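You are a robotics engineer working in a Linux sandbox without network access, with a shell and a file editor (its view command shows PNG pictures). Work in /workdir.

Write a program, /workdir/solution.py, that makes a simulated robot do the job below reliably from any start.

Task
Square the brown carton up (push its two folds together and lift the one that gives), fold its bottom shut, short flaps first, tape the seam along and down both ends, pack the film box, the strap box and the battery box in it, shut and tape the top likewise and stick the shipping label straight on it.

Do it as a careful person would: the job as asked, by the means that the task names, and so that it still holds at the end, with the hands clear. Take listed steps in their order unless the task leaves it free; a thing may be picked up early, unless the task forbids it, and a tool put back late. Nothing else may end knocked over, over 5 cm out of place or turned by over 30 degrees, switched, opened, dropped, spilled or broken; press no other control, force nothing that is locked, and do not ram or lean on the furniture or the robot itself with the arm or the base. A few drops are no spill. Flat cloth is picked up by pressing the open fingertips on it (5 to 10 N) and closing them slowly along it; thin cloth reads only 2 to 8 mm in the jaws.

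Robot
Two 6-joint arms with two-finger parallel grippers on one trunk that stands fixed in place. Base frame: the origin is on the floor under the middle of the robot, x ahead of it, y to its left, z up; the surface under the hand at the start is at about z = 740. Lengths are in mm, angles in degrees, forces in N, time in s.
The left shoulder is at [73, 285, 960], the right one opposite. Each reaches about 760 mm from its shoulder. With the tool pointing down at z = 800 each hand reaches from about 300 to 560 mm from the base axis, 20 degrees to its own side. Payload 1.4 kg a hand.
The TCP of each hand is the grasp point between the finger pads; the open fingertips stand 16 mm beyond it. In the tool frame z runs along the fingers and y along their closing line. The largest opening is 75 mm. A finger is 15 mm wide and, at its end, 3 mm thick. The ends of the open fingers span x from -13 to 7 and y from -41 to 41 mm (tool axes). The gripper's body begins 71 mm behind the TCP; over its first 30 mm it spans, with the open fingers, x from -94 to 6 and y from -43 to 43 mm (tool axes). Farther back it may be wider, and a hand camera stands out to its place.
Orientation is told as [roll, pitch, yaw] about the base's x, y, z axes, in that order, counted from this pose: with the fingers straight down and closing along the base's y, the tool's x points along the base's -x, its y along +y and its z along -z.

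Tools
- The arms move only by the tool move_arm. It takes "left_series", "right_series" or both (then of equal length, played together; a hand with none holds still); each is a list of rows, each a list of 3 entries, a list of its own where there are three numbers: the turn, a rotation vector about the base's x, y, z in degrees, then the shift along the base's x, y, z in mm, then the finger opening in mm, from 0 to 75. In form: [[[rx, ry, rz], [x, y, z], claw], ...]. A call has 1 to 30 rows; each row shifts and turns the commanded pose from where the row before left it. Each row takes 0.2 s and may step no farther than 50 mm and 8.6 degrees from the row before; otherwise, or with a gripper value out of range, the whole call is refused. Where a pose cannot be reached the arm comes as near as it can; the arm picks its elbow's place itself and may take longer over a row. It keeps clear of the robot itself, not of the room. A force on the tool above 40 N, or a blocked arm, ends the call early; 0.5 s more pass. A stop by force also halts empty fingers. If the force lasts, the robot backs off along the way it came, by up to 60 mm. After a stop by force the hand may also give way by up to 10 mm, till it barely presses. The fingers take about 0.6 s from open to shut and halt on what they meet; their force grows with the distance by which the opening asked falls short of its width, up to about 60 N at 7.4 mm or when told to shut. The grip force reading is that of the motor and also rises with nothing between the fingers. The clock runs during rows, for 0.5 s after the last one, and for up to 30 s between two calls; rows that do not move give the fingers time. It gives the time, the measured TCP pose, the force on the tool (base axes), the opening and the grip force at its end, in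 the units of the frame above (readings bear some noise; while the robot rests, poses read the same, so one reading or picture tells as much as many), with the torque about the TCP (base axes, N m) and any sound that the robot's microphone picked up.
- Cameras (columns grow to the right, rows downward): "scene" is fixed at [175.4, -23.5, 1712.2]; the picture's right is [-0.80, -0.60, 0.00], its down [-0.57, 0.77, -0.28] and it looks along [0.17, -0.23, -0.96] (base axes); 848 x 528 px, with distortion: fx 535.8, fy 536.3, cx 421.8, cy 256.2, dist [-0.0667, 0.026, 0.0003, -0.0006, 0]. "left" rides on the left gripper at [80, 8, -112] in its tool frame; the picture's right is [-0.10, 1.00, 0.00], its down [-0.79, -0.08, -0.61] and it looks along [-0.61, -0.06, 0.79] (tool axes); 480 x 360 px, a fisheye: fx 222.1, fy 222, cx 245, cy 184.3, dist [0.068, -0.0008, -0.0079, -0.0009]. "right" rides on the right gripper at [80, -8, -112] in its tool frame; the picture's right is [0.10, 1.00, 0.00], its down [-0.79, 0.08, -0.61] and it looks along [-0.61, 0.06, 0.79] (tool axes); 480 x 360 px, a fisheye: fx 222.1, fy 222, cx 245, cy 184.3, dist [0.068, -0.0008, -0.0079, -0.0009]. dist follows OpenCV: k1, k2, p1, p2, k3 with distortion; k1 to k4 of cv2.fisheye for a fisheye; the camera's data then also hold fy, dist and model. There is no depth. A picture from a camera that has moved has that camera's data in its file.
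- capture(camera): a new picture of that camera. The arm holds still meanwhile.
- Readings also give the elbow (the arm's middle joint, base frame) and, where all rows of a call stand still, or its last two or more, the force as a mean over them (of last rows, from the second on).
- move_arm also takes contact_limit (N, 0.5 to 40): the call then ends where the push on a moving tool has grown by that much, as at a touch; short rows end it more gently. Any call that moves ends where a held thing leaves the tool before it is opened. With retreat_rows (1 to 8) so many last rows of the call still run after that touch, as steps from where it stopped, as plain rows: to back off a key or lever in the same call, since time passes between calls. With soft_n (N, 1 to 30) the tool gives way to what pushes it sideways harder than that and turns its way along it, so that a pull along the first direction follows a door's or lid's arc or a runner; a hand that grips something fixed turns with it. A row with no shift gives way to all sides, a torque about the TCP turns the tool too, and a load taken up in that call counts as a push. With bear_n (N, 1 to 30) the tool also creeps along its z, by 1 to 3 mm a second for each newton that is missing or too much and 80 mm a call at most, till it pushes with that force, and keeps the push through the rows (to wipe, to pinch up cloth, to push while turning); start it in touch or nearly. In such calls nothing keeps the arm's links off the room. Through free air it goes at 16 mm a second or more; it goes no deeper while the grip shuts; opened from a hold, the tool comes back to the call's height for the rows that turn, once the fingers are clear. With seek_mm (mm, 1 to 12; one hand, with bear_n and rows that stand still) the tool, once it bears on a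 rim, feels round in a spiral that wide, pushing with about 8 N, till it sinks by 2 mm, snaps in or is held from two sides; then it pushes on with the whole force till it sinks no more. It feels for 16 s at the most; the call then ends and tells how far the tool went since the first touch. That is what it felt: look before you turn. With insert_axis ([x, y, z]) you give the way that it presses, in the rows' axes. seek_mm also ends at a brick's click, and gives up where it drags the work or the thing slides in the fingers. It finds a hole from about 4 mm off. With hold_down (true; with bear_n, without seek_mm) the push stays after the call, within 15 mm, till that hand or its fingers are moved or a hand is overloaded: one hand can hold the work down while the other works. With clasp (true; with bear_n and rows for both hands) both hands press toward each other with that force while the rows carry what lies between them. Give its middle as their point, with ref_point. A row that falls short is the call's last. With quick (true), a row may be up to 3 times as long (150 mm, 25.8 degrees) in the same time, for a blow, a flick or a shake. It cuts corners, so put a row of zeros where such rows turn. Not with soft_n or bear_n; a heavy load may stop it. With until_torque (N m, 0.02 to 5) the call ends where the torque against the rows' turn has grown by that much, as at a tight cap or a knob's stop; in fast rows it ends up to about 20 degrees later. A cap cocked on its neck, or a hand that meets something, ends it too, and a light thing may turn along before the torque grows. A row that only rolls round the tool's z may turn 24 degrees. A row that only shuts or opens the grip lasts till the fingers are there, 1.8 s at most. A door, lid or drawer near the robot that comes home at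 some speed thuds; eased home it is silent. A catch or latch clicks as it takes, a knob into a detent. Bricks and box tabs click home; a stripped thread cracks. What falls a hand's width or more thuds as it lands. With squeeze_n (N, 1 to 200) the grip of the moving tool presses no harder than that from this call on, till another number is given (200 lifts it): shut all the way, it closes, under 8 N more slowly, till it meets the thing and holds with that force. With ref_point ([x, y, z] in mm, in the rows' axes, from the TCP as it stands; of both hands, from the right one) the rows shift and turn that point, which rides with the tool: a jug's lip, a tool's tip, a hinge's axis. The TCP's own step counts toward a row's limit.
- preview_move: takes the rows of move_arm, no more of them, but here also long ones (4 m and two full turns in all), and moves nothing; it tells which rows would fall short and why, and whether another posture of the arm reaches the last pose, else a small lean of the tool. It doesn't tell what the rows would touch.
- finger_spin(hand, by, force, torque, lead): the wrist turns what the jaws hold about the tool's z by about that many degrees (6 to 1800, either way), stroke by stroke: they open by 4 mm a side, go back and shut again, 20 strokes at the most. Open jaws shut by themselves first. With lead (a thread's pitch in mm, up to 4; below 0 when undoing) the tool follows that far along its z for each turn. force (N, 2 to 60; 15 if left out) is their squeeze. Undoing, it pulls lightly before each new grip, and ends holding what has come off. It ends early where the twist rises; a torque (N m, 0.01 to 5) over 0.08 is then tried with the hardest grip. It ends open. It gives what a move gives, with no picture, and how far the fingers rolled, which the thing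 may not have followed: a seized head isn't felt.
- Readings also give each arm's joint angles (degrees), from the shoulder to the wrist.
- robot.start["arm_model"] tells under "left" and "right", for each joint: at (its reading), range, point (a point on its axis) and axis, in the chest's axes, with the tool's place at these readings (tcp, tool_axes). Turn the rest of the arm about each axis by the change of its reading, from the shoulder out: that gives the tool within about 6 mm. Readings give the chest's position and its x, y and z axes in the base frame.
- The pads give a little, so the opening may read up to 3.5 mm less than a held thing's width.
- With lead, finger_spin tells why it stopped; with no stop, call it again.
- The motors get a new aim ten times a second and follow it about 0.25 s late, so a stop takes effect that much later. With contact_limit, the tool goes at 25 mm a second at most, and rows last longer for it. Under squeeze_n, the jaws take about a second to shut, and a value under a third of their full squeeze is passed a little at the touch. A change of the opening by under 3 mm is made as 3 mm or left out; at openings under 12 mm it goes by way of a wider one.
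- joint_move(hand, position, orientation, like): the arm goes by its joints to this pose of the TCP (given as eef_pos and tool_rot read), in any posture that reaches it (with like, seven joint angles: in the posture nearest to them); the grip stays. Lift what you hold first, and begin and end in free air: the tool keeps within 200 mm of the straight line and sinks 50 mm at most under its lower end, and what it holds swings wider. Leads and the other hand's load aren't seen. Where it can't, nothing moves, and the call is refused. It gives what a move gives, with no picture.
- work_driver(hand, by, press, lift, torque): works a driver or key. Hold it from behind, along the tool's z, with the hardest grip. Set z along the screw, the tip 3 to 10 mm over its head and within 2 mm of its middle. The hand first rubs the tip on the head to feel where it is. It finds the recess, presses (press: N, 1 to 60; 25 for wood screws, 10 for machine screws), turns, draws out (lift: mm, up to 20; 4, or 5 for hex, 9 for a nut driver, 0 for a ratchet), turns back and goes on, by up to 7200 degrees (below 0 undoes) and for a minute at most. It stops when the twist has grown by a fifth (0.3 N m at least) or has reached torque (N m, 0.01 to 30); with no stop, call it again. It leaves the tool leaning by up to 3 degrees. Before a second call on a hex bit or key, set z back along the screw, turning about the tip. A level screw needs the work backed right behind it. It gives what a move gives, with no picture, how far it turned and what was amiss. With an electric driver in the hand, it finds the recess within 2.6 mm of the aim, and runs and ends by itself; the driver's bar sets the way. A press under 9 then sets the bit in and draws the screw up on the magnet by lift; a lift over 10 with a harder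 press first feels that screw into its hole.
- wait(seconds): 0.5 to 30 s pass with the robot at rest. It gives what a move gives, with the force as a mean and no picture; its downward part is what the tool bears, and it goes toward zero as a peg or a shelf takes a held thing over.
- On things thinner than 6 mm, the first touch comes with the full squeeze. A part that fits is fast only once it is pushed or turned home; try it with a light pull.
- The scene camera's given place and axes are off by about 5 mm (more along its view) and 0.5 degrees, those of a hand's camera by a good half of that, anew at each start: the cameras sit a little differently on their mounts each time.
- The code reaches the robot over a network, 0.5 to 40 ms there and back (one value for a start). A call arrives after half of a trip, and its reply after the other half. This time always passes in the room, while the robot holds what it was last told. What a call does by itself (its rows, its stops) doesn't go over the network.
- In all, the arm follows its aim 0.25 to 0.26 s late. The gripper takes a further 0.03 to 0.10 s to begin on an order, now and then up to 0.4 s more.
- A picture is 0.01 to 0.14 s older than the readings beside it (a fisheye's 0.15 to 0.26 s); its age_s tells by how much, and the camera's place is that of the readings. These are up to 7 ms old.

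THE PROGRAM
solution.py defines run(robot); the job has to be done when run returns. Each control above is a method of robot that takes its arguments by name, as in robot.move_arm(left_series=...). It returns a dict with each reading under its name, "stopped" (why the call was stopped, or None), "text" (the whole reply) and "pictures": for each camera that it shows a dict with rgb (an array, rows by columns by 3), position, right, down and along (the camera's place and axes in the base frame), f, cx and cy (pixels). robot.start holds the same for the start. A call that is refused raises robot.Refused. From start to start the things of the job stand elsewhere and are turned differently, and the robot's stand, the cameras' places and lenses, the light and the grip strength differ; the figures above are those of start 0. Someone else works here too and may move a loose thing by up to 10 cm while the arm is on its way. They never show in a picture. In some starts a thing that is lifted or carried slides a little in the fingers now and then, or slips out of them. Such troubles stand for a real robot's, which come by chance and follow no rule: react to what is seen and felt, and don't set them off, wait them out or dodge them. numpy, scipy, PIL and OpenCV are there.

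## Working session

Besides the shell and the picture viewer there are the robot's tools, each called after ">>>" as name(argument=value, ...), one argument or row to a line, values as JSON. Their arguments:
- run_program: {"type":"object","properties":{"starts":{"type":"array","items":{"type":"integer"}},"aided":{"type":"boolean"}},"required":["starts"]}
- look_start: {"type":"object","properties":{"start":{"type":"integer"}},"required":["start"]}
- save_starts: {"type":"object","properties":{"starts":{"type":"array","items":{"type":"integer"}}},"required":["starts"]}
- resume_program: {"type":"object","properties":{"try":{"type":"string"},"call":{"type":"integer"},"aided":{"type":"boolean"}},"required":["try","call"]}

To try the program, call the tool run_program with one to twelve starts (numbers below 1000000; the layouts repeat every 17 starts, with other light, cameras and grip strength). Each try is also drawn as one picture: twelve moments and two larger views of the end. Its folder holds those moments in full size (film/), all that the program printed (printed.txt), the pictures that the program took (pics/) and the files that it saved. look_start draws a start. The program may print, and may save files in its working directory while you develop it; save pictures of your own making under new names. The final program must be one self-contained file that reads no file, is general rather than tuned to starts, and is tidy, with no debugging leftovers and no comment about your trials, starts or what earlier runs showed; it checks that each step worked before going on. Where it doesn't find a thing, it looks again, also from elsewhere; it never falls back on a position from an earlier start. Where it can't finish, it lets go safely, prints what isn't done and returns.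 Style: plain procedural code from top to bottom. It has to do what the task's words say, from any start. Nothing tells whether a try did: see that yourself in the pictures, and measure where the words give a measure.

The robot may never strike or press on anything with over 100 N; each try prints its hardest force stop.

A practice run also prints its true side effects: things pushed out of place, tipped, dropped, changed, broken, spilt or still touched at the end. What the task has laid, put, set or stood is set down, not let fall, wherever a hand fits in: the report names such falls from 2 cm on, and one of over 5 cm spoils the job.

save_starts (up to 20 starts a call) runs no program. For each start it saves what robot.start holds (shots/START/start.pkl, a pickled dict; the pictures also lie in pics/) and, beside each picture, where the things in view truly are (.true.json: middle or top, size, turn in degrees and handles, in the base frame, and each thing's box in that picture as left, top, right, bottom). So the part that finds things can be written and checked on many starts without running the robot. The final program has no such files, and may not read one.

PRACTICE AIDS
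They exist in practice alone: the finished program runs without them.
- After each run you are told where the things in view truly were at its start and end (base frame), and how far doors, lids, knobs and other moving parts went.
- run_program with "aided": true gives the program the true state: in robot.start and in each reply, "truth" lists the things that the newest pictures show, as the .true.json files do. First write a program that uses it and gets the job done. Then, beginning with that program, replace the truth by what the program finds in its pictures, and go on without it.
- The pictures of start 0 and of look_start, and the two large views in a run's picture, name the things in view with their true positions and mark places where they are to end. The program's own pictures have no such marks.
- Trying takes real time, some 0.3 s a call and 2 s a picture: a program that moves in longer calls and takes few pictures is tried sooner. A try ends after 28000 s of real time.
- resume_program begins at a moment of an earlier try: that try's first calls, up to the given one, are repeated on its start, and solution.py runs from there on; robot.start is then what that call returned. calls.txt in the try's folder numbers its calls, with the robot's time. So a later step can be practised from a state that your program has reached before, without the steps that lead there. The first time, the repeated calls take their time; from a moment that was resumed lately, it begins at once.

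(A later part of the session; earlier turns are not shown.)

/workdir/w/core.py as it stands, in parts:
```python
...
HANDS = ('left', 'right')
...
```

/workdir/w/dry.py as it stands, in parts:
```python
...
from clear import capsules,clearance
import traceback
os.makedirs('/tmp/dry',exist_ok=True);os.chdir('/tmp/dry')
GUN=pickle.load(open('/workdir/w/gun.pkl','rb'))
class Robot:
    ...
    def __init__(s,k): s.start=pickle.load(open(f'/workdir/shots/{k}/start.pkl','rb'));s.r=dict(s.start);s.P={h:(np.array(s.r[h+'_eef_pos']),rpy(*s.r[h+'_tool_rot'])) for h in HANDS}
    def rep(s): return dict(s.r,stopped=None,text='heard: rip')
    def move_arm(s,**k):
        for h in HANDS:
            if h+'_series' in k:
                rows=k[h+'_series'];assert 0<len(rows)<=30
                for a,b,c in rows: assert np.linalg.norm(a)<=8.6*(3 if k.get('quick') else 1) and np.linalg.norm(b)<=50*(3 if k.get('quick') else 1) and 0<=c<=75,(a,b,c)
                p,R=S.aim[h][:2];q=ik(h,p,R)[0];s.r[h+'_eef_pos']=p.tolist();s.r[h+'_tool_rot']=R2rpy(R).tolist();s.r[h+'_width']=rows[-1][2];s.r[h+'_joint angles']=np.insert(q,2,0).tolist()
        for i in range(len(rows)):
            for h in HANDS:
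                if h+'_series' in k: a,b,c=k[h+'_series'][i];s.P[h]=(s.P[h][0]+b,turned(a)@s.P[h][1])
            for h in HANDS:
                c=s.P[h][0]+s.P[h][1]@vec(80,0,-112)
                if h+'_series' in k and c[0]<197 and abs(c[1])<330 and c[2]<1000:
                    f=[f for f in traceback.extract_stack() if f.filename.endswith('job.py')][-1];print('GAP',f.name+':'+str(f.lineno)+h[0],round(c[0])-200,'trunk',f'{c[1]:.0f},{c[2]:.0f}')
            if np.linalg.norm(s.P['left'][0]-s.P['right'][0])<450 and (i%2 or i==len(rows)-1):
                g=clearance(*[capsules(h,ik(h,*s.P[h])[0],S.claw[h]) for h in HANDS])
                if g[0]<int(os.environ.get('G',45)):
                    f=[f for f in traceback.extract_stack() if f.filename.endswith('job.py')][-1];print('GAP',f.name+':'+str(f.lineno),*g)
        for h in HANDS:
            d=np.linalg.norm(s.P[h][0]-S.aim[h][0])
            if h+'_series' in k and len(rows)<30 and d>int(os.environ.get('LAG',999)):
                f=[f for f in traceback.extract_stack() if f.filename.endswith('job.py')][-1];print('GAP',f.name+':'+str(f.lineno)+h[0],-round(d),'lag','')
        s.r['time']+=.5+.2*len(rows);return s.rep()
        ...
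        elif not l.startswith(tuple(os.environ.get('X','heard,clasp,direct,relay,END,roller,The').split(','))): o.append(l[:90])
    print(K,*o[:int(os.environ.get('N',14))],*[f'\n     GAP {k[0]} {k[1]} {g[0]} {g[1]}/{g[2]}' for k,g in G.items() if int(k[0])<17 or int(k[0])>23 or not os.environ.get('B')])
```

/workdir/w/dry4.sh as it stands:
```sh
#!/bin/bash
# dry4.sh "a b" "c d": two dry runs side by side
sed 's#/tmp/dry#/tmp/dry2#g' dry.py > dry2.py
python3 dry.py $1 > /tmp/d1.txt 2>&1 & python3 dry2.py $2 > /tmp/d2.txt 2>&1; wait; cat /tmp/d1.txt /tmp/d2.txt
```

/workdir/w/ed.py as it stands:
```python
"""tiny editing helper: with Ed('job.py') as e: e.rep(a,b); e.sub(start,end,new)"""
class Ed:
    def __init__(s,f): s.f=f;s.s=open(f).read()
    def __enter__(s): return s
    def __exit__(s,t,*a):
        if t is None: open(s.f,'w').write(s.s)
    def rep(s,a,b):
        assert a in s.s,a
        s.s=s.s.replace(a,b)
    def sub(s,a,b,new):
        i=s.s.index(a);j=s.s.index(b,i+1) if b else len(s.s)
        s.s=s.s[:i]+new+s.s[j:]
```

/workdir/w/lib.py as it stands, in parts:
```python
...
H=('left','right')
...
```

View /workdir/runs/106_start101/film.png

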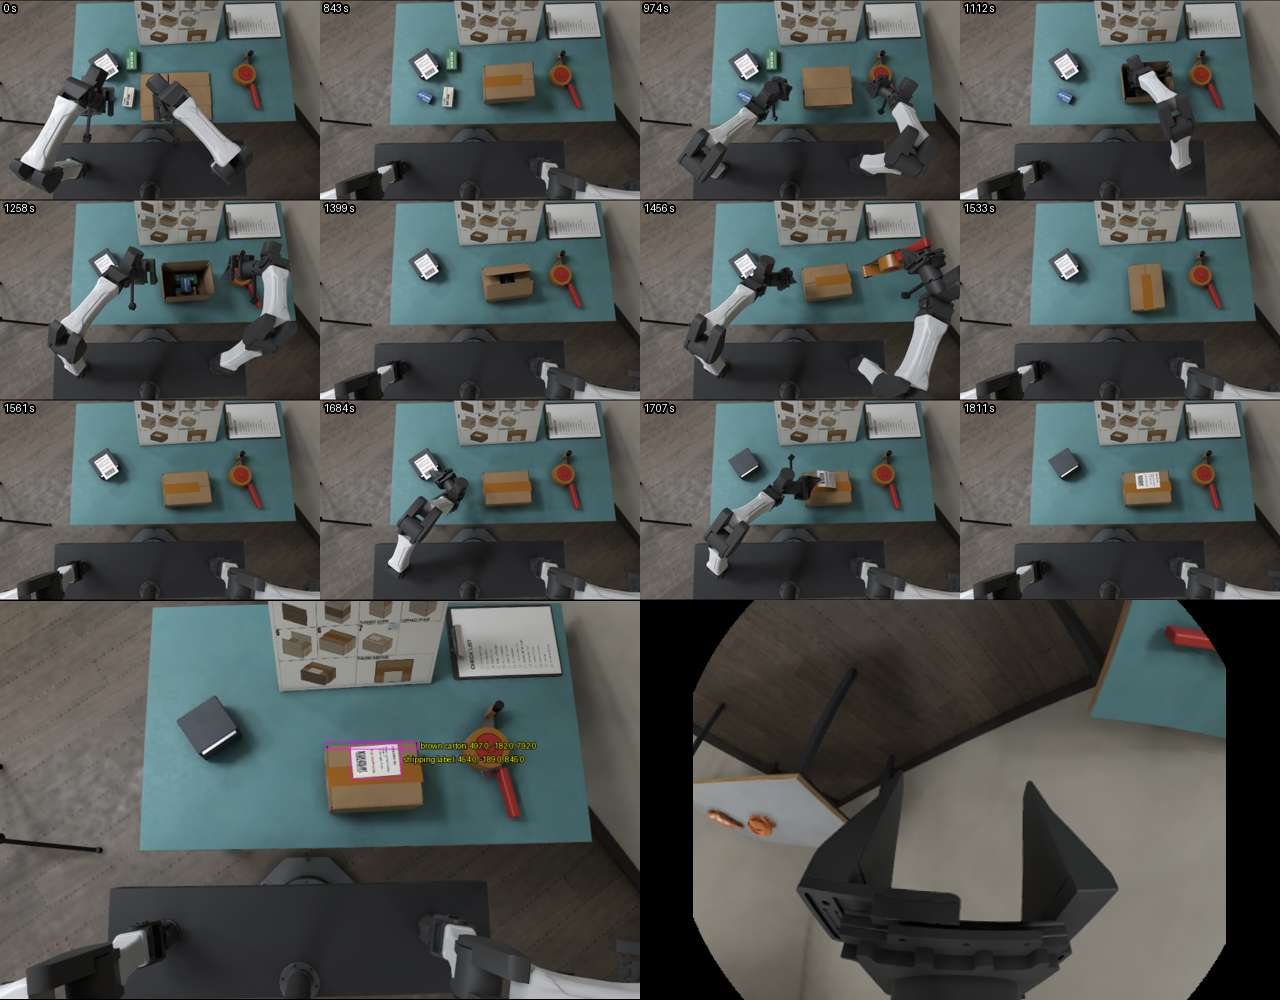

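```bash
cd /workdir/w; cp job.py job_v7.py; cp see.py see_v7.py; cp core.py core_v7.py; python3 - <<'E'
from ed import Ed
with Ed('dry.py') as e:
    e.rep("    def move_arm(s,**k):\n","    def move_arm(s,**k):\n        H.update(repr([np.round(np.r_[r[0],r[1],r[2]]+1e-5,2).tolist() for h in HANDS for r in k.get(h+'_series',[])]).encode())\n")
    e.rep("import traceback\n","import traceback,hashlib;H=hashlib.md5()\n")
    e.rep("    print(K,*o[","    print(K,H.hexdigest()[:8],*o[")
    e.rep("text='heard: rip'","text='heard: rip'")
E
B=1 ./dry4.sh "3 0 6" "10 13 15" | grep -v "^  " | cut -c1-12 > hash0.txt; cat hash0.txt; for f in core.py see.py job.py; do awk -v f=$f 'length>120 && !/# DEV/ {print f":"NR": "$0}' $f; done
```

```text
3 9d74e013 s
0 4e2043c0 s
6 c03bff28 s
10 2234e1ef 
13 1c929dcd 
15 10e4a3c8 
core.py:225:         S.reply = S.robot.joint_move(hand=h, position=p.tolist(), orientation=angles.tolist(), like=S.reply[h + '_joint angles'])
see.py:69: BLENDS = {'card': ('brown', 'deep brown'), 'tape': ('orange', 'deep brown'), 'taped card': ('brown', 'deep brown', 'orange')}
see.py:183:         solids += [block((s * 75, s * 79), (-114, 114), (TABLE, hinge)), block((-79, 79), (s * 110, s * 114), (TABLE, hinge))]
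job.py:6: GLANCES = {'left': [((330, -30, 910), (0, -40, -120)), ((390, 90, 980), (30, -10, -40)), ((430, 170, 900), (-30, -50, 0)),
job.py:8:            'right': [((480, -360, 900), (-50, -40, 110)), ((320, -190, 930), (-10, 20, 110)), ((400, -450, 940), (-10, 0, 20)),
job.py:11: BOUNDS.update({'tape gun': ((-152, -60), (150, 62), 56), 'label': ((-57, -60), (85, 60), 75), 'carton': ((-79, -114), (79, 114), 181)})
job.py:16:     fingers = [(x, s * (claw / 2 + 2), z, r) for x, z, r in ((-3, 8, 6), (-15, -25, 10), (-35, -55, 18)) for s in (1, -1)]
job.py:27:     work = np.vstack([block(range(300, 601, 50), range(-650, 301, 50), (760,)), block(range(300, 551, 25), range(-425, -49, 25), (745, 950))])
job.py:35:     return min(((heading * SIDE[h], radius) for heading in (100, 80, 120, 60, 40, 20, 0, -20, -40) for radius in (260, 190)),
job.py:84:             fits = {lie: spot(pic, name, lie, vec(480, -150, 0), 550, 90 if name in BOXES else 180) for lie in SHAPES[name]}
job.py:121:     fits, pics = [(0.45, None, None)], (without(pic, 'tape gun') for pic in views(('right', S.carton), ('left', S.carton)))
job.py:251:     outline = np.vstack([block((-126, 126), np.linspace(-260, 110, 12), (0,)), block(np.linspace(-126, 126, 9), (-260, 110), (0,))])
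job.py:255:         ways = [('left', backstop(place)), ('right', lifter(place, 2, out=20)), ('right', by_flap(W(-51, 0, 156), place[2], 35))]
job.py:256:         return min([room(W(outline)) - 25] + [leeway(h, way) for h, way in ways] + [12]) - abs(place[1] + 150) / 40 - abs(place[2]) / 8
job.py:284:                 move(speed=6, turn=3, rest=1, left=backstop(place, 0.7 * push, 3 + push / 5), right=lifter(place, angle, push))
job.py:301:     move(speed=15, left=[eased('left', tip(W(-30, 200, 110), Z @ rpy(-40, -15))), eased('left', tip(W(-80, 330, 170), Z @ rpy(-20, -15)))])
job.py:302:     move(speed=8, rest=1, right=[astride(place, *stage) for stage in ((115, 25, -12, 5), (130, 20, -12), (135, 15, -20))])
job.py:331:     return at(hinge - Rz(yaw) @ Ry(slope if bend is None else bend) @ vec(54, 0, 0), frame(Q @ Rz(20)[:, 0], y=Q @ UP), claw=claw)
job.py:373:     ways = [eased(h, tip(p, rpy(-SIDE[h] * (lean + more), -20, place[2]), force, claw, -SIDE[h] * (claw / 2 + 2)), place[2])
job.py:413:     return at(frame_of(place, S.hinge)(side * 77, 0, 0) + Q @ vec(0, 100, 58) - out * R[:, 2], R, push=-down * UP, claw=claw)
job.py:488:         return min(*[leeway('right', way, 'tape gun') for way in ways(*how)], *free, 15) - abs(how[1]) / 10 - abs(how[2]) / 20
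job.py:533:         return [across_handle(goal + (0, -2 * more, more), turn + 180 * face_down, along, -17, z, lean) for along, z, lean in stages]
job.py:574:     move(speed=10, turn=3, rest=2, right=[over_handle(S.things['tape gun'], 10), over_handle(goal, 10), over_handle(goal)])
job.py:682:     move(speed=12, right=[at_roller(S.carton, 35, 14, 118, 0, 3), at_roller(S.carton, 20, 60, 120), at_roller(S.carton, -150, 110, 105)])
job.py:731:             move(speed=12, left=shifted('left', 0), right=[at_roller(S.carton, roller_place()[1] - 15, 60, 105), at_roller(S.carton, -150, 110, 105)])
job.py:743:     ways = [eased('left', tip(middle - arm, rpy(0, -52, place[2] / 9 - 66 - k) @ Rz(k - 45 - place[2] / 2), claw=0)) for k in range(0, 25, 2)]
job.py:880:         return min(room(vec(*place[:2], TABLE)[None]) - 145, room(lying) - 20, reach, 10) - np.hypot(*(place[:2] - wanted)) / 12
job.py:882:     return max((vec(x, y, 0) for x in range(400, 451, 10) for y in range(-180, -330, -10) if S.edge + 90 < x < max(S.edge + 245, 401)), key=merit)
job.py:903:     """The best upright grip of the right hand, as the carton needs it: its leeway, the turn of the box's yaw, and how."""
job.py:905:     return max((min(access('right', name, place + (0, 0, turn), 0, off, roll), 30) - abs(roll) / 3, turn, (0, off, roll))
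job.py:913:     spots = [vec(x, y, yaw) for x in range(int(max(S.edge + 60, 270)), int(S.edge + 330), 30) for y in range(-480, 181, 30)
job.py:919:         grips = [(min(access(h, name, place + (0, 0, turn), lean, off, roll), 25) - abs(lean) / 10 - off / 10 - abs(roll) / 3, turn, lean, off, roll)
job.py:920:                  for turn in (0, 180) for lean in (-30, -15, 0, 15, 30, 40, 50) for off in (0, size[0] / 2 - 18) for roll in (-20, -10, 0, 10, 20)]
job.py:925:                     plans.append((min(merit, 25) - np.linalg.norm((goal - place)[:2]) / 100, h, turn, (lean, off, roll), goal + (0, 0, end)))
job.py:983:         stages = (0, -12, 975, 0), (18, -12, 880, 6), (30, -8, 838, 10), (33, -3, 820, 10), (33, -3, top + 15, 10), (33, -3, top + 3, 10)
```

```bash
cd /workdir/w; ls -la core.py see.py job.py build.py ed.py dry4.sh mk.sh; wc -l core.py see.py job.py; cat build.py; cat ../solution.py; cat dry4.sh; cat ed.py
```

```text
-rw-r--r-- 1 agent agent   404 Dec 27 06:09 build.py
-rw-r--r-- 1 agent agent 11137 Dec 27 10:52 core.py
-rwxr-xr-x 1 agent agent   219 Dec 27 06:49 dry4.sh
-rw-r--r-- 1 agent agent   438 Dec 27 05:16 ed.py
-rw-r--r-- 1 agent agent 55186 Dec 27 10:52 job.py
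-rwxr-xr-x 1 agent agent   254 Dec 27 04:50 mk.sh
-rw-r--r-- 1 agent agent 15411 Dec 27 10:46 see.py
  328 core.py
  304 see.py
 1186 job.py
 1818 total
"""core + see + job -> /workdir/final.py (self-contained)"""
import re,sys
out=[]
for f in ('core.py','see.py','job.py'):
    out.append('\n'.join(l for l in open('/workdir/w/'+f).read().split('\n') if '# DEV' not in l).strip('\n'))
s='\n\n\n'.join(out)+'\n'
open(sys.argv[1] if sys.argv[1:] else '/workdir/w/final.py','w').write(s)
print(len(s.split('\n')),'lines; longest',max(map(len,s.split('\n'))))
import sys; sys.path.insert(0,'/workdir/w')
from t42 import run
#!/bin/bash
# dry4.sh "a b" "c d": two dry runs side by side
sed 's#/tmp/dry#/tmp/dry2#g' dry.py > dry2.py
python3 dry.py $1 > /tmp/d1.txt 2>&1 & python3 dry2.py $2 > /tmp/d2.txt 2>&1; wait; cat /tmp/d1.txt /tmp/d2.txt
"""tiny editing helper: with Ed('job.py') as e: e.rep(a,b); e.sub(start,end,new)"""
class Ed:
    def __init__(s,f): s.f=f;s.s=open(f).read()
    def __enter__(s): return s
    def __exit__(s,t,*a):
        if t is None: open(s.f,'w').write(s.s)
    def rep(s,a,b):
        assert a in s.s,a
        s.s=s.s.replace(a,b)
    def sub(s,a,b,new):
        i=s.s.index(a);j=s.s.index(b,i+1) if b else len(s.s)
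        s.s=s.s[:i]+new+s.s[j:]
```

```bash
cd /workdir/w; cat core.py
```

```text
from contextlib import suppress
from itertools import chain, product

import cv2
import numpy as np
from scipy.spatial.transform import Rotation


class State:
    """What the program knows about the robot and the job."""


class Trouble(Exception):
    """Something is not as it should be."""


def check(condition, trouble):
    if not condition:
        raise Trouble(trouble)


S = State()
HANDS = ('left', 'right')
SIDE = {'left': 1, 'right': -1}
TABLE = 740.0


# ------------------------------------------------------------------ geometry
def vec(*a):
    return np.array(a, float)


def unit(v):
    return np.asarray(v, float) / np.linalg.norm(v)


def sin(a):
    return np.sin(np.radians(a))


def cos(a):
    return np.cos(np.radians(a))


def atan(y, x):
    return np.degrees(np.arctan2(y, x))


def turned(v):
    return Rotation.from_rotvec(np.radians(v)).as_matrix()


def turn_of(R):
    return np.degrees(Rotation.from_matrix(R).as_rotvec())


def Rx(a):
    return np.array([[1, 0, 0], [0, cos(a), -sin(a)], [0, sin(a), cos(a)]])


def Ry(a):
    return np.array([[cos(a), 0, sin(a)], [0, 1, 0], [-sin(a), 0, cos(a)]])


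def Rz(a):
    return np.array([[cos(a), -sin(a), 0], [sin(a), cos(a), 0], [0, 0, 1]])


UP = vec(0, 0, 1)
DOWN = np.diag([-1.0, 1, -1])


def rpy(roll, pitch, yaw=0):
    return Rz(yaw) @ Ry(pitch) @ Rx(roll) @ DOWN


def frame(z, x=None, y=None):
    z = unit(z)
    x = np.cross(y, z) if x is None else np.asarray(x, float)
    x = unit(x - z * (x @ z))
    return np.array([x, np.cross(z, x), z]).T


# ------------------------------------------------------------------ the arms
Q_LOW = vec(-148, -88, 2, -88, 2, -118)
Q_HIGH = vec(173, 118, 175, 88, 178, 118)
WRIST = vec(44, 0, 166.3)
UPPER, FORE, BEND = 264.0, np.hypot(245, 60), atan(60, 245)
FLANGE = np.array([[0, 0, 1.0], [0, 1, 0], [-1, 0, 0]])
STIFFNESS = vec(80, 80, 80, 10, 10, 10)
FRICTION = vec(0.36, 1.2, 1.05, 1.05, 1.05, 1.05)
FLEX = 0.35


def arm_model(h, errors=np.zeros(12)):
    """An arm's place, its tilt and its joints' zeros, given how these differ from the drawing."""
    return vec(60, 300 * SIDE[h], 960) + errors[:3], turned(errors[3:6]), errors[6:12]


DRAWING = {h: arm_model(h) for h in HANDS}


def links(h, q, arm=None):
    """Points on the six joints' axes, those axes, and the tool's pose."""
    base, tilt, zeros = arm or S.arm[h]
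    s, q = -SIDE[h], q + zeros
    Z = tilt @ Rz(s * q[0])
    shoulder = base + Z @ vec(20, 0, 0)
    elbow = shoulder + Z @ Ry(q[1]) @ vec(0, 0, UPPER)
    knuckle = elbow + Z @ Ry(q[1] + q[2] - 90) @ vec(245, 0, 60)
    R4 = Z @ Ry(q[1] + q[2] - 90 + q[3])
    wrist = knuckle + 74 * R4[:, 0]
    R = R4 @ Rz(SIDE[h] * (q[4] - 90)) @ Rx(s * q[5]) @ FLANGE
    points = np.array([base, shoulder, elbow, knuckle, wrist, wrist])
    axes = np.array([s * Z[:, 2], Z[:, 1], Z[:, 1], Z[:, 1], SIDE[h] * R4[:, 2], s * R[:, 2]])
    return points, axes, wrist + R @ WRIST, R


def fk(h, q, arm=None):
    return links(h, q, arm)[2:]


def ik(h, p, R):
    """Joint angles for a pose, and how many degrees they keep from their ends."""
    base, tilt, zeros = S.arm[h]
    s = -SIDE[h]
    W = (p - R @ WRIST - base) @ tilt
    a = atan(W[1], W[0])
    local = Rz(-a) @ tilt.T @ R
    d = local[:, 2]
    side = np.degrees(np.arcsin(np.clip(d[1], -1, 1)))
    dip = (atan(-d[2], d[0]) + 120) % 360 - 120
    u, v = np.hypot(W[0], W[1]) - 20 - 74 * cos(dip), W[2] + 74 * sin(dip)
    D = np.hypot(u, v)
    inner = np.degrees(np.arccos(np.clip((UPPER ** 2 + FORE ** 2 - D * D) / (2 * UPPER * FORE), -1, 1)))
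    lift = np.degrees(np.arccos(np.clip((UPPER ** 2 + D * D - FORE ** 2) / (2 * UPPER * D), -1, 1)))
    q2, q3 = atan(u, v) - lift, 180 - inner + BEND
    M = (Ry(dip) @ Rz(side)).T @ local @ FLANGE.T
    q = vec(s * a, q2, q3, dip - (q2 + q3 - 90), 90 + SIDE[h] * side, s * atan(M[2, 1], M[1, 1])) - zeros
    return q, min((q - Q_LOW).min(), (Q_HIGH - q).min(), (UPPER + FORE - D) * 0.8)


def margin(h, way):
    return ik(h, way[0], way[1])[1]


def azimuth(h, p):
    return atan(p[1] - 300 * SIDE[h], p[0] - 60)


def eased(h, way, heading=None):
    """The waypoint, with the fingers leaning outward, or toward the heading, as far as its reach asks."""
    axis = Rz(azimuth(h, way[0]) if heading is None else heading) @ vec(0, -1, 0)
    leaning = [(way[0], turned(axis * a) @ way[1], *way[2:]) for a in range(0, 60, 4)]
    return next((w for w in leaning if margin(h, w) > 4), max(leaning, key=lambda w: margin(h, w)))


def give(h, q, wrench):
    """How far the soft joints yield (degrees) while the tool exerts a wrench about its TCP."""
    points, axes, p, R = links(h, q)
    moments = np.cross((p - points) / 1000, wrench[:3]) + wrench[3:]
    return np.degrees((axes * moments).sum(1) / STIFFNESS)


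def read_pose(h):
    return np.array(S.reply[h + '_eef_pos']), rpy(*S.reply[h + '_tool_rot'])


def pose(h):
    return fk(h, joints(h))


def joints(h):
    return np.array(S.reply[h + '_joint angles'])[[0, 1, 3, 4, 5, 6]]


def width(h):
    return S.reply[h + '_width']


def at(p, R, point=(0, 0, 0), push=(0, 0, 0), claw=None):
    """A waypoint: the tool's point (tool axes) is at p and pushes with that force."""
    arm, push = R @ vec(*point), vec(*push)
    return vec(*p) - arm + FLEX * push, R, np.r_[push, np.cross(arm / 1000, push)], claw


def tip(p, R, push=(0, 0, 0), claw=None, side=0):
    """A waypoint for the fingertips, or with side for one of them."""
    return at(p, R, (0, side, 16), push, claw)


def start_arms(robot):
    S.robot, S.reply, S.arm = robot, robot.start, dict(DRAWING)
    S.sent, S.aim, S.drag, S.claw, S.load, S.last = {}, {}, {}, {}, {}, {}
    S.height, S.heard = 1010, []
    for h in HANDS:
        S.claw[h], S.load[h] = float(np.clip(width(h), 0, 75)), None
        take_reading(h)


def take_reading(h):
    S.sent[h], S.aim[h] = read_pose(h), (*pose(h), np.zeros(6), None)
    S.drag[h], S.last[h] = np.zeros(6), joints(h)


def command(h, q, wrench):
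    """The pose to ask for, so that the arm comes to q against its load and its joints' friction."""
    if S.load[h] is not None:
        weight, centre = S.load[h]
        wrench = wrench + np.r_[weight * UP, np.cross(fk(h, q)[1] @ centre / 1000, weight * UP)]
    q = q + give(h, q, wrench)
    S.drag[h] = np.clip(S.drag[h] + (q - S.last[h]) * 5, -1, 1)
    S.last[h] = q
    q = q + S.drag[h] * FRICTION
    q[2] = max(q[2], BEND + 6)
    return fk(h, np.clip(q, Q_LOW + 0.5, Q_HIGH - 0.5), DRAWING[h])


def start_afresh(h):
    """After a stop the commanded pose is not known exactly, so it is set anew to where the hand is."""
    take_reading(h)
    p, R = command(h, joints(h), np.zeros(6))
    angles = Rotation.from_matrix(R @ DOWN).as_euler('xyz', degrees=True)
    with suppress(S.robot.Refused):
        S.reply = S.robot.joint_move(hand=h, position=p.tolist(), orientation=angles.tolist(), like=S.reply[h + '_joint angles'])
        S.sent[h] = (p, R)


def softness(h, way, direction):
    """By how many mm the hand gives for each newton with which it pushes."""
    q = ik(h, *way[:2])[0]
    return np.linalg.norm(fk(h, q + give(h, q, np.r_[direction, 0, 0, 0]))[0] - fk(h, q)[0])


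def rows_needed(a, b, speed, turn):
    far = max(np.linalg.norm(b[0] - a[0]) / speed, np.linalg.norm(turn_of(b[1] @ a[1].T)) / turn)
    return max(1, int(np.ceil(far - 1e-6)))


def between(a, b, t):
    return a[0] + (b[0] - a[0]) * t, turned(turn_of(b[1] @ a[1].T) * t) @ a[1]


def move(speed=30, turn=6, rest=0, swing=False, options={}, **ways):
    """Takes each hand through its waypoints, in straight lines or (swing) by its joints.
    Speed and turn are per row."""
    ways = {h: [w] if isinstance(w, tuple) else list(w) for h, w in ways.items()}
    rows = {h: [] for h in ways}
    sent = dict(S.sent)
    for k in range(max(map(len, ways.values()))):
        goal = {h: w[min(k, len(w) - 1)] for h, w in ways.items()}
        ends = {h: (ik(h, *S.aim[h][:2])[0], ik(h, *goal[h][:2])[0]) for h in ways}
        n = max(rows_needed(S.aim[h], goal[h], speed, turn) for h in ways)
        if swing:
            n = max([n] + [int(abs(b - a).max() / turn) for a, b in ends.values()])
        for h in ways:
            S.claw[h] = S.claw[h] if goal[h][3] is None else float(goal[h][3])
            if margin(h, goal[h]) < -1: print('UNREACH', h, goal[h][0].round(), ends[h][1].round())  # DEV
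        for t in np.arange(1, n + 1) / n:
            step = {}
            for h in ways:
                a, b = ends[h]
                q = a + (b - a) * t if swing else ik(h, *between(S.aim[h], goal[h], t))[0]
                step[h] = command(h, q, S.aim[h][2] + (goal[h][2] - S.aim[h][2]) * t)
            parts = max(rows_needed(sent[h], step[h], 48, 8.3) for h in ways)
            for h in ways:
                rows[h] += [(*between(sent[h], step[h], (i + 1) / parts), S.claw[h]) for i in range(parts)]
            sent.update(step)
        S.aim.update(goal)
    for h in ways:
        rows[h] += rows[h][-1:] * rest
    play(rows, options)


def play(rows, options):
    for first in range(0, max(map(len, rows.values())), 30):
        series, sent = {}, dict(S.sent)
        for h in rows:
            series[h + '_series'] = []
            for p, R, claw in rows[h][first:first + 30]:
                series[h + '_series'].append([turn_of(R @ sent[h][1].T).tolist(), (p - sent[h][0]).tolist(), claw])
                sent[h] = (p, R)
        S.reply, S.sent = S.robot.move_arm(**series, **options), sent
        S.heard += [line for line in S.reply['text'].split('\n') if line.startswith('heard')]
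        if S.reply['stopped'] or 'out of reach' in S.reply['text']:
            print('STOP', str(S.reply['stopped'] or [l for l in S.reply['text'].split('\n') if 'out of reach' in l]).replace('stopped in ', '').split('(the readings')[0].split('; the commanded')[0])  # DEV
            for h in HANDS:
                start_afresh(h)
            raise Trouble('an arm was stopped on its way')


def raised(h, way):
    return eased(h, (vec(*way[0][:2], max(way[0][2], S.height)), way[1], np.zeros(6), None))


def travel(speed=20, **ways):
    """Up, across above everything on the table, and down to the waypoint."""
    low = {h: raised(h, S.aim[h]) for h in ways if S.aim[h][0][2] < S.height - 5}
    high = {h: (*raised(h, w)[:3], w[3]) for h, w in ways.items()}
    if low:
        move(speed=35, **low)
    move(speed=45, turn=8, swing=True, **high)
    if any(w[0][2] < S.height for w in ways.values()):
        move(speed=speed, **ways)


def grip(rest=2, **claws):
    with suppress(Trouble):
        return move(rest=rest, **{h: (*S.aim[h][:3], claw) for h, claw in claws.items()})
    move(rest=rest, **{h: S.aim[h] for h in claws})


def shifted(h, d, claw=None):
    return S.aim[h][0] + d, S.aim[h][1], np.zeros(6), claw


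def wait(seconds):
    S.reply = S.robot.wait(seconds=seconds)


def fingertips(h):
    p, R = pose(h)
    return p + 16 * R[:, 2]


def together(*steps):
    """Turns a row of steps for both hands into each hand's waypoints."""
    return {h: [step[h] for step in steps] for h in steps[0]}
```

```bash
cd /workdir/w; cat see.py
```

```text
from core import *  # DEV


# ------------------------------------------------------------------ cameras
def project(pic, P):
    x, y, z = np.moveaxis((P - pic['position']) @ pic['axes'], -1, 0)
    k = pic['dist']
    if pic['model'] == 'fisheye':
        r = np.hypot(x, y) + 1e-9
        t = np.minimum(np.arctan2(r, z), 1.5)
        u, v = np.array([x, y]) * t * np.polyval([*k[3::-1], 1], t * t) / r
    else:
        x, y = np.array([x, y]) / np.maximum(z, 1)
        r2 = x * x + y * y
        s = 1 + r2 * (k[0] + r2 * (k[1] + r2 * k[4]))
        u = x * s + 2 * k[2] * x * y + k[3] * (r2 + 2 * x * x)
        v = y * s + 2 * k[3] * x * y + k[2] * (r2 + 2 * y * y)
    return np.stack([pic['f'] * u + pic['cx'], pic['fy'] * v + pic['cy']], -1)


def placed(pic, errors):
    """The picture with its camera's place, corrected by the errors of the camera and its arm."""
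    camera = pic['camera']
    p, R = (0, np.eye(3)) if camera == 'scene' else fk(camera, pic['joints'], arm_model(camera, errors[6:]))
    return dict(pic, position=p + R @ (pic['place'] + errors[:3]), axes=R @ turned(errors[3:6]) @ pic['turn'])


def tones_of(rgb, camera):
    """Redness, blueness and lightness, counted from those of the teal table, the least red of all large surfaces.
    What is too bright for the camera counts as white."""
    r, g, b = np.log(cv2.GaussianBlur(rgb.astype(np.float32), (0, 0), 0.7) + 4).transpose(2, 0, 1)
    tones = np.dstack([r - g, b - g, g])
    lit = tones[g > 3.8]
    if camera not in S.teal:
        S.teal[camera] = np.median(lit[lit[:, 0] <= np.percentile(lit[:, 0], 10)], axis=0)
    teal = lit[(abs(lit - S.teal[camera])[:, :2] < (0.18, 0.14)).all(1)]
    tones -= np.median(teal, axis=0) if len(teal) > 0.04 * g.size else S.teal[camera]
    tones[(np.maximum(r, b) > 5.51) & (g > 5.2), :2] = 0.35, -0.03
    return tones


def take(camera):
    pic = dict(S.robot.capture(camera=camera)['pictures'][camera], camera=camera)
    pic['place'], pic['turn'] = np.array(pic['position']), np.array([pic['right'], pic['down'], pic['along']]).T
    if camera != 'scene':
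        p, R = read_pose(camera)
        pic.update(place=(pic['place'] - p) @ R, turn=R.T @ pic['turn'], joints=joints(camera))
    pic['tones'] = tones_of(pic['rgb'], camera)
    S.keep(pic)  # DEV
    return placed(pic, S.errors[camera])


def sample(image, uv):
    return cv2.remap(image, uv.astype(np.float32), None, cv2.INTER_LINEAR, borderValue=(9, 9, 9))


COLOURS = {'table': ((-0.25, 0.16), (-0.09, 0.12), (-1.3, 0.6)),
           'floor': ((0.33, 0.55), (-0.2, 0.1), (-1.3, 0.6)),
           'brown': ((0.44, 0.8), (-0.58, -0.2), (-1.6, 0.6)),
           'deep brown': ((0.55, 0.85), (-0.85, -0.35), (-3, -0.6)),
           'green': ((-1.2, 0.2), (-0.7, -0.13), (-1.6, 0.6)),
           'blue': ((-1.2, 0.22), (0.17, 1.2), (-1.8, 0.6)),
           'cream': ((0.27, 0.5), (-0.19, 0.02), (-0.6, 1.2)),
           'white': ((0.22, 0.48), (-0.1, 0.12), (0.1, 1.2)),
           'grey': ((0.22, 0.5), (-0.18, 0.12), (-0.9, 0.7)),
           'dark': ((0.1, 0.48), (-0.1, 0.25), (-3, -0.12)),
           'orange': ((0.66, 1.1), (-1.6, -0.58), (-1.8, 0.6)),
           'red': ((1.12, 3), (-0.5, 0.2), (-2.5, 0.3))}
BLENDS = {'card': ('brown', 'deep brown'), 'tape': ('orange', 'deep brown'), 'taped card': ('brown', 'deep brown', 'orange')}


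def coloured(tones, colour):
    ranges = [np.array(COLOURS[name]).T for name in BLENDS.get(colour, (colour,))]
    return np.any([((tones > low) & (tones < high)).all(-1) for low, high in ranges], axis=0).astype(np.float32)


# ------------------------------------------------------------------ finding things
def block(x, y, z):
    return np.array([(a, b, c) for a in x for b in y for c in z], float)


def drum(x, y, radius, z):
    return np.array([(x + radius * cos(a), y + radius * sin(a), c) for a in range(0, 360, 20) for c in z])


def frame_of(place, z=0):
    """Turns coordinates of a thing at place (x, y, yaw) into those of the base."""
    return lambda *p: vec(place[0], place[1], z) + np.squeeze(np.array(p, float)) @ Rz(place[2]).T


def plan_view(pic, centre, half, step):
    """The picture as it lies on the level plane through centre, with x down the rows."""
    grid = np.arange(-(half // step), half // step + 1) * step
    P = centre + np.dstack([*np.meshgrid(grid, grid, indexing='ij'), np.zeros((len(grid),) * 2)])
    return dict(tones=sample(pic['tones'], project(pic, P)), points=P, eye=pic['position'], step=step)


def paint(view, shape, place):
    """Which of a shape's layers each pixel of the view would show, 0 for none."""
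    eye, corner = view['eye'], view['points'][0, 0]
    image = np.zeros(view['tones'].shape[:2], np.uint8)
    for number, (colour, solids) in enumerate(shape, 1):
        for solid in solids:
            rays = frame_of(place)(solid) - eye
            P = eye + rays * ((corner[2] - eye[2]) / np.minimum(rays[:, 2:], -5))
            outline = cv2.convexHull(((P - corner)[:, 1::-1] / view['step'] * 16).astype(np.int32))
            cv2.fillConvexPoly(image, outline, number, shift=4)
    return image


def evidence(view, shape):
    """For each layer of a shape, how far each pixel speaks for it or against it."""
    table = coloured(view['tones'], 'table')
    return [coloured(view['tones'], colour) - table for colour, solids in shape]


def extent(shape):
    P = np.vstack([solid for colour, solids in shape for solid in solids])
    return (P[:, 2].min() + P[:, 2].max()) / 2, np.hypot(P[:, 0], P[:, 1]).max()


def ring(image, gap, breadth):
    near, far = [cv2.dilate(image, np.ones((2 * n + 1,) * 2)) > 0 for n in (gap, gap + breadth)]
    return far & ~near


def search(pic, shape, near, reach, turn):
    """The rough place, within reach and turn of near, that suits a shape standing free on the table."""
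    z, radius = extent(shape)
    half = radius * 1.3 + 60
    view, small = [plan_view(pic, vec(*near[:2], z), h, 4) for h in (half + reach, half)]
    inside = evidence(view, shape)
    around = coloured(view['tones'], 'table') - coloured(view['tones'], shape[-1][0])
    best, rim = [], len(small['tones']) // 2
    for yaw in near[2] + np.arange(-turn, turn + 1, 6):
        image = paint(small, shape, (*near[:2], yaw))
        pairs = [(w, image == number) for number, w in enumerate(inside, 1)] + [(0.7 * around, ring(image, 1, 3))]
        score = sum(cv2.matchTemplate(w, np.float32(mask / (mask.sum() + 1)), cv2.TM_CCORR) for w, mask in pairs)
        i, j = np.unravel_index(score.argmax(), score.shape)
        best.append((score.max(), *view['points'][i + rim, j + rim, :2], yaw))
    return np.array(max(best)[1:])


def fit(pic, shape, place, steps=(8, 4, 2, 1)):
    """The best place near the given one, and how well it suits: 1 if the shape has its colours all over,
    less where bare table shows within its outline, its colour goes on outside, or its last layer is missing."""
    z, radius = extent(shape)
    view = plan_view(pic, vec(*place[:2], z), radius * 1.5 + 70, 1 + radius // 120 * 0.5)
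    weights = evidence(view, shape)

    def shown(p):
        image = paint(view, shape, p)
        return np.concatenate([w[image == number] for number, w in enumerate(weights, 1)])

    ways = [np.array(w) * (1, 1, 60 / radius) for w in np.vstack([np.eye(3), -np.eye(3)])]
    score = shown(place).sum()
    for step in steps:
        for _ in range(12):
            better, p = max(((shown(place + step * w).sum(), place + step * w) for w in ways), key=lambda t: t[0])
            if better <= score:
                break
            score, place = better, p
    within, image = shown(place), paint(view, shape, place)
    spilt, last = np.sum(weights[-1][ring(image, 0, 20)] > 0), weights[-1][image == len(shape)]
    return place, min((within.sum() - spilt) / (len(within) + 1), last.sum() / (len(last) + 1) + 0.25)


def locate(pic, shape, near, reach=110, turn=30):
    return fit(pic, shape, search(pic, shape, near, reach, turn))


def lying_carton(angle, far=126):
    """The carton on its side, its side walls at that angle to the table."""
    low = [block((-126, far), (y,), (743,)) for y in (-113, 113)]
    high = [edge + vec(0, -154 * cos(angle), 5 + 150 * sin(angle)) for edge in low]
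    return [('taped card', [np.vstack(wall) for wall in (low, high, (low[0], high[0]), (low[1], high[1]))])]


def standing_carton(hinge, far=0, near=0, short=0):
    """The carton on end, with its upper flaps folded in by so many degrees. Bottom up, it is open below."""
    solids = [block((-78, 78), (-113, 113), (TABLE, TABLE + 4))] if hinge < 900 else []
    for s, long in ((1, far), (-1, near)):
        solids += [block((s * 75, s * 79), (-114, 114), (TABLE, hinge)), block((-79, 79), (s * 110, s * 114), (TABLE, hinge))]
        solids.append(np.vstack([block((s * (x - r * sin(long)),), (-111, 111), (hinge + r * cos(long),))
                                 for r in (0, 75) for x in (75, 79)]))
        solids.append(np.vstack([block((-74, 74), (s * (y - r * sin(short)),), (hinge + r * cos(short),))
                                 for r in (0, 72) for y in (110, 114)]))
    return [('taped card', solids)]


def box_shape(name, floor):
    colour, size = BOXES[name]
    return [(colour, [block(*np.outer(size[:2], (-0.5, 0.5)), (floor, floor + size[2]))])]


def gun_on_edge(side, pitch):
    """The tape gun standing on the edge where its roll (side 1) or its roller is, its head raised by pitch."""
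    R = Ry(-pitch) @ Rx(-90 * side)
    head = np.vstack([drum(37, 8, 54, (-24, 24)), drum(138, -48, 15, (-24, 24))]) @ R.T
    handle = block((-150, -26), (-29, -5), (-15, 15)) @ R.T
    lift = (TABLE - head[:, 2].min()) * UP
    return [('tape', [head + lift]), ('red', [handle + lift])]


BOXES = {'film box': ('green', vec(114, 56, 38)), 'strap box': ('cream', vec(100, 50, 40)),
         'battery box': ('blue', vec(76, 48, 30))}
SHAPES = {name: {'face up': box_shape(name, TABLE)} for name in BOXES}
SHAPES['label'] = {'face up': [('dark', [block((-34, 85), (-60, 60), (TABLE, 813))]),
                               ('white', [block((-57, 57), (-38, 38), (815,))])]}
SHAPES['tape gun'] = {
    'face up': [('orange', [drum(37, 8, 54, (745, 793))]),
                ('red', [drum(37, 8, 35, (796,)), block((-150, -26), (-29, -5), (754, 784))])],
    'face down': [('orange', [drum(37, -8, 54, (741, 789))]), ('red', [drum(37, -8, 35, (789,))]),
                  ('grey', [np.array([(-47, -23, 787), (58, -23, 794), (138, 52, 799), (-47, 34, 787)])]),
                  ('red', [block((-150, -50), (5, 29), (746, 776))])],
    'on its roll': gun_on_edge(1, 21), 'on its nose': gun_on_edge(1, -49), 'on its roller': gun_on_edge(-1, 7)}
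FLAT_CARTON = [('card', [block((-125, 125), (-258, 108), (745, 751))])]


# ------------------------------------------------------------------ calibration
SPREAD = {'scene': [6] * 3 + [0.5] * 3, 'landmarks': [50, 50, 10] + [20] * 4}
SPREAD['left'] = SPREAD['right'] = [2.5] * 3 + [0.3] * 3 + [9, 9, 5, 0.7, 0.7, 0.1] + [1, 1, 1, 2.5, 2, 4]


def landmarks(marks):
    """Points on the edges of the flat carton and of the table, and the edges' outward normals."""
    carton = [(x, s * (185 if abs(x) < 50 else 182), 750 - 2.5 * s, 0, s, 0)
              for x in (-110, -90, -70, -30, -10, 10, 30, 70, 90, 110) for s in (1, -1)]
    carton += [(s * 126, y, 752.5, s, 0, 0) for y in range(-175, 25, 12) for s in (1, -1)]
    carton += [(s * 124, y, 747, s, 0, 0) for y in range(50, 180, 20) for s in (1, -1)]
    carton = np.array(carton, float)
    near, far, right, left = marks[3:]
    table = [(x, y, TABLE, s, 0, 0) for x, s in ((near, -1), (far, 1)) for y in np.linspace(right + 30, left - 30, 40)]
    table += [(x, y, TABLE, 0, s, 0) for y, s in ((right, -1), (left, 1)) for x in np.linspace(near + 30, far - 30, 24)]
    both = np.vstack([np.c_[frame_of(marks)(carton[:, :3] - vec(0, 75, 0)), carton[:, 3:] @ Rz(marks[2]).T], table])
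    return both[:, :3], both[:, 3:], np.arange(len(both)) < len(carton)


def edges(pic, marks, reach):
    """Looks across each landmark for its edge: which were found, where, and the way across."""
    P, normal, of_carton = landmarks(marks)
    uv = project(pic, P)
    across = (project(pic, P + np.cross(normal, UP)) - uv)[:, ::-1] * (1, -1)
    across *= np.sign(((project(pic, P + normal) - uv) * across).sum(1, keepdims=True))
    across /= np.linalg.norm(across, axis=1, keepdims=True) + 1e-9
    steps = np.arange(-reach - 4, reach + 4.1, 0.5)
    lines = uv[:, None] + steps[:, None] * across[:, None]
    tones, rgb = sample(pic['tones'], lines), sample(pic['rgb'].astype(np.float32), lines)
    brown, table, floor = [coloured(tones, colour) for colour in ('card', 'table', 'floor')]

    def ahead(a, n):
        return np.roll(a, -n, 1)

    fits = np.where(of_carton[:, None], ahead(brown, -5) * ahead(brown, -8) * (1 - ahead(brown, 5)) * ahead(table, 8),
                    ahead(table, -5) * ahead(table, -8) * ahead(floor, 5) * ahead(floor, 8))
    signal = np.where(of_carton[:, None], rgb[..., 0], rgb[..., 1] - rgb[..., 0])
    drop = ahead(signal, -2) - ahead(signal, 2)
    best = (drop * fits)[:, 8:-8].argmax(1) + 8
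    rows, around = np.arange(len(P))[:, None], best[:, None] + np.arange(-3, 4)
    weight = np.maximum(drop[rows, around] - 0.3 * drop[rows, best[:, None]], 1e-9)
    offset = (weight * steps[around]).sum(1) / weight.sum(1)
    found = (drop * fits)[rows[:, 0], best] > 10
    return found, (uv + across * offset[:, None])[found], across[found]


def calibrate(pics, marks):
    """Finds the errors of arms and cameras with which all pictures agree about the landmarks.
    Returns the landmarks and the pixels by which they still disagree."""
    cuts = np.cumsum([len(s) for s in SPREAD.values()])[:-1]
    spread = np.concatenate(list(SPREAD.values()))

    def parts(x):
        errors = dict(zip(SPREAD, np.split(x * spread, cuts)))
        return errors, marks + errors['landmarks']

    def misses(x, seen):
        errors, now = parts(x)
        P = landmarks(now)[0]
        return np.concatenate([((project(placed(pic, errors[pic['camera']]), P[found]) - uv) * across).sum(1)
                               for pic, (found, uv, across) in zip(pics, seen)])

    x = np.zeros(len(spread))
    for reach in (40, 30, 20, 12, 8, 5, 3, 3):
        errors, now = parts(x)
        seen = [edges(placed(pic, errors[pic['camera']]), now, reach) for pic in pics]
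        miss = misses(x, seen)
        slope = np.array([misses(x + d, seen) - miss for d in np.eye(len(x)) * 0.01]).T / 0.01
        step = np.zeros(len(x))
        for _ in range(8):
            weighted = slope.T * (0.5 / (1 + ((miss + slope @ step) / (0.2 * reach)) ** 2))
            step = -np.linalg.solve(weighted @ slope + np.eye(len(x)), weighted @ miss + x)
        x += step
    S.errors, now = parts(x)
    S.arm = {h: arm_model(h, S.errors[h][6:]) for h in HANDS}
    return now, np.median(abs(miss))


def table_edges(pic):
    """Its near, far, right and left edge, as far as the picture shows the table."""
    view = plan_view(pic, vec(550, -200, TABLE), 900, 4)
    table = cv2.morphologyEx(coloured(view['tones'], 'table'), cv2.MORPH_OPEN, np.ones((5, 5)))
    P = view['points'][table > 0]
    check(len(P), 'the table is not to be seen')
    return np.r_[np.percentile(P[:, 0], (0.2, 99.8)), np.percentile(P[:, 1], (0.2, 99.8))]
```

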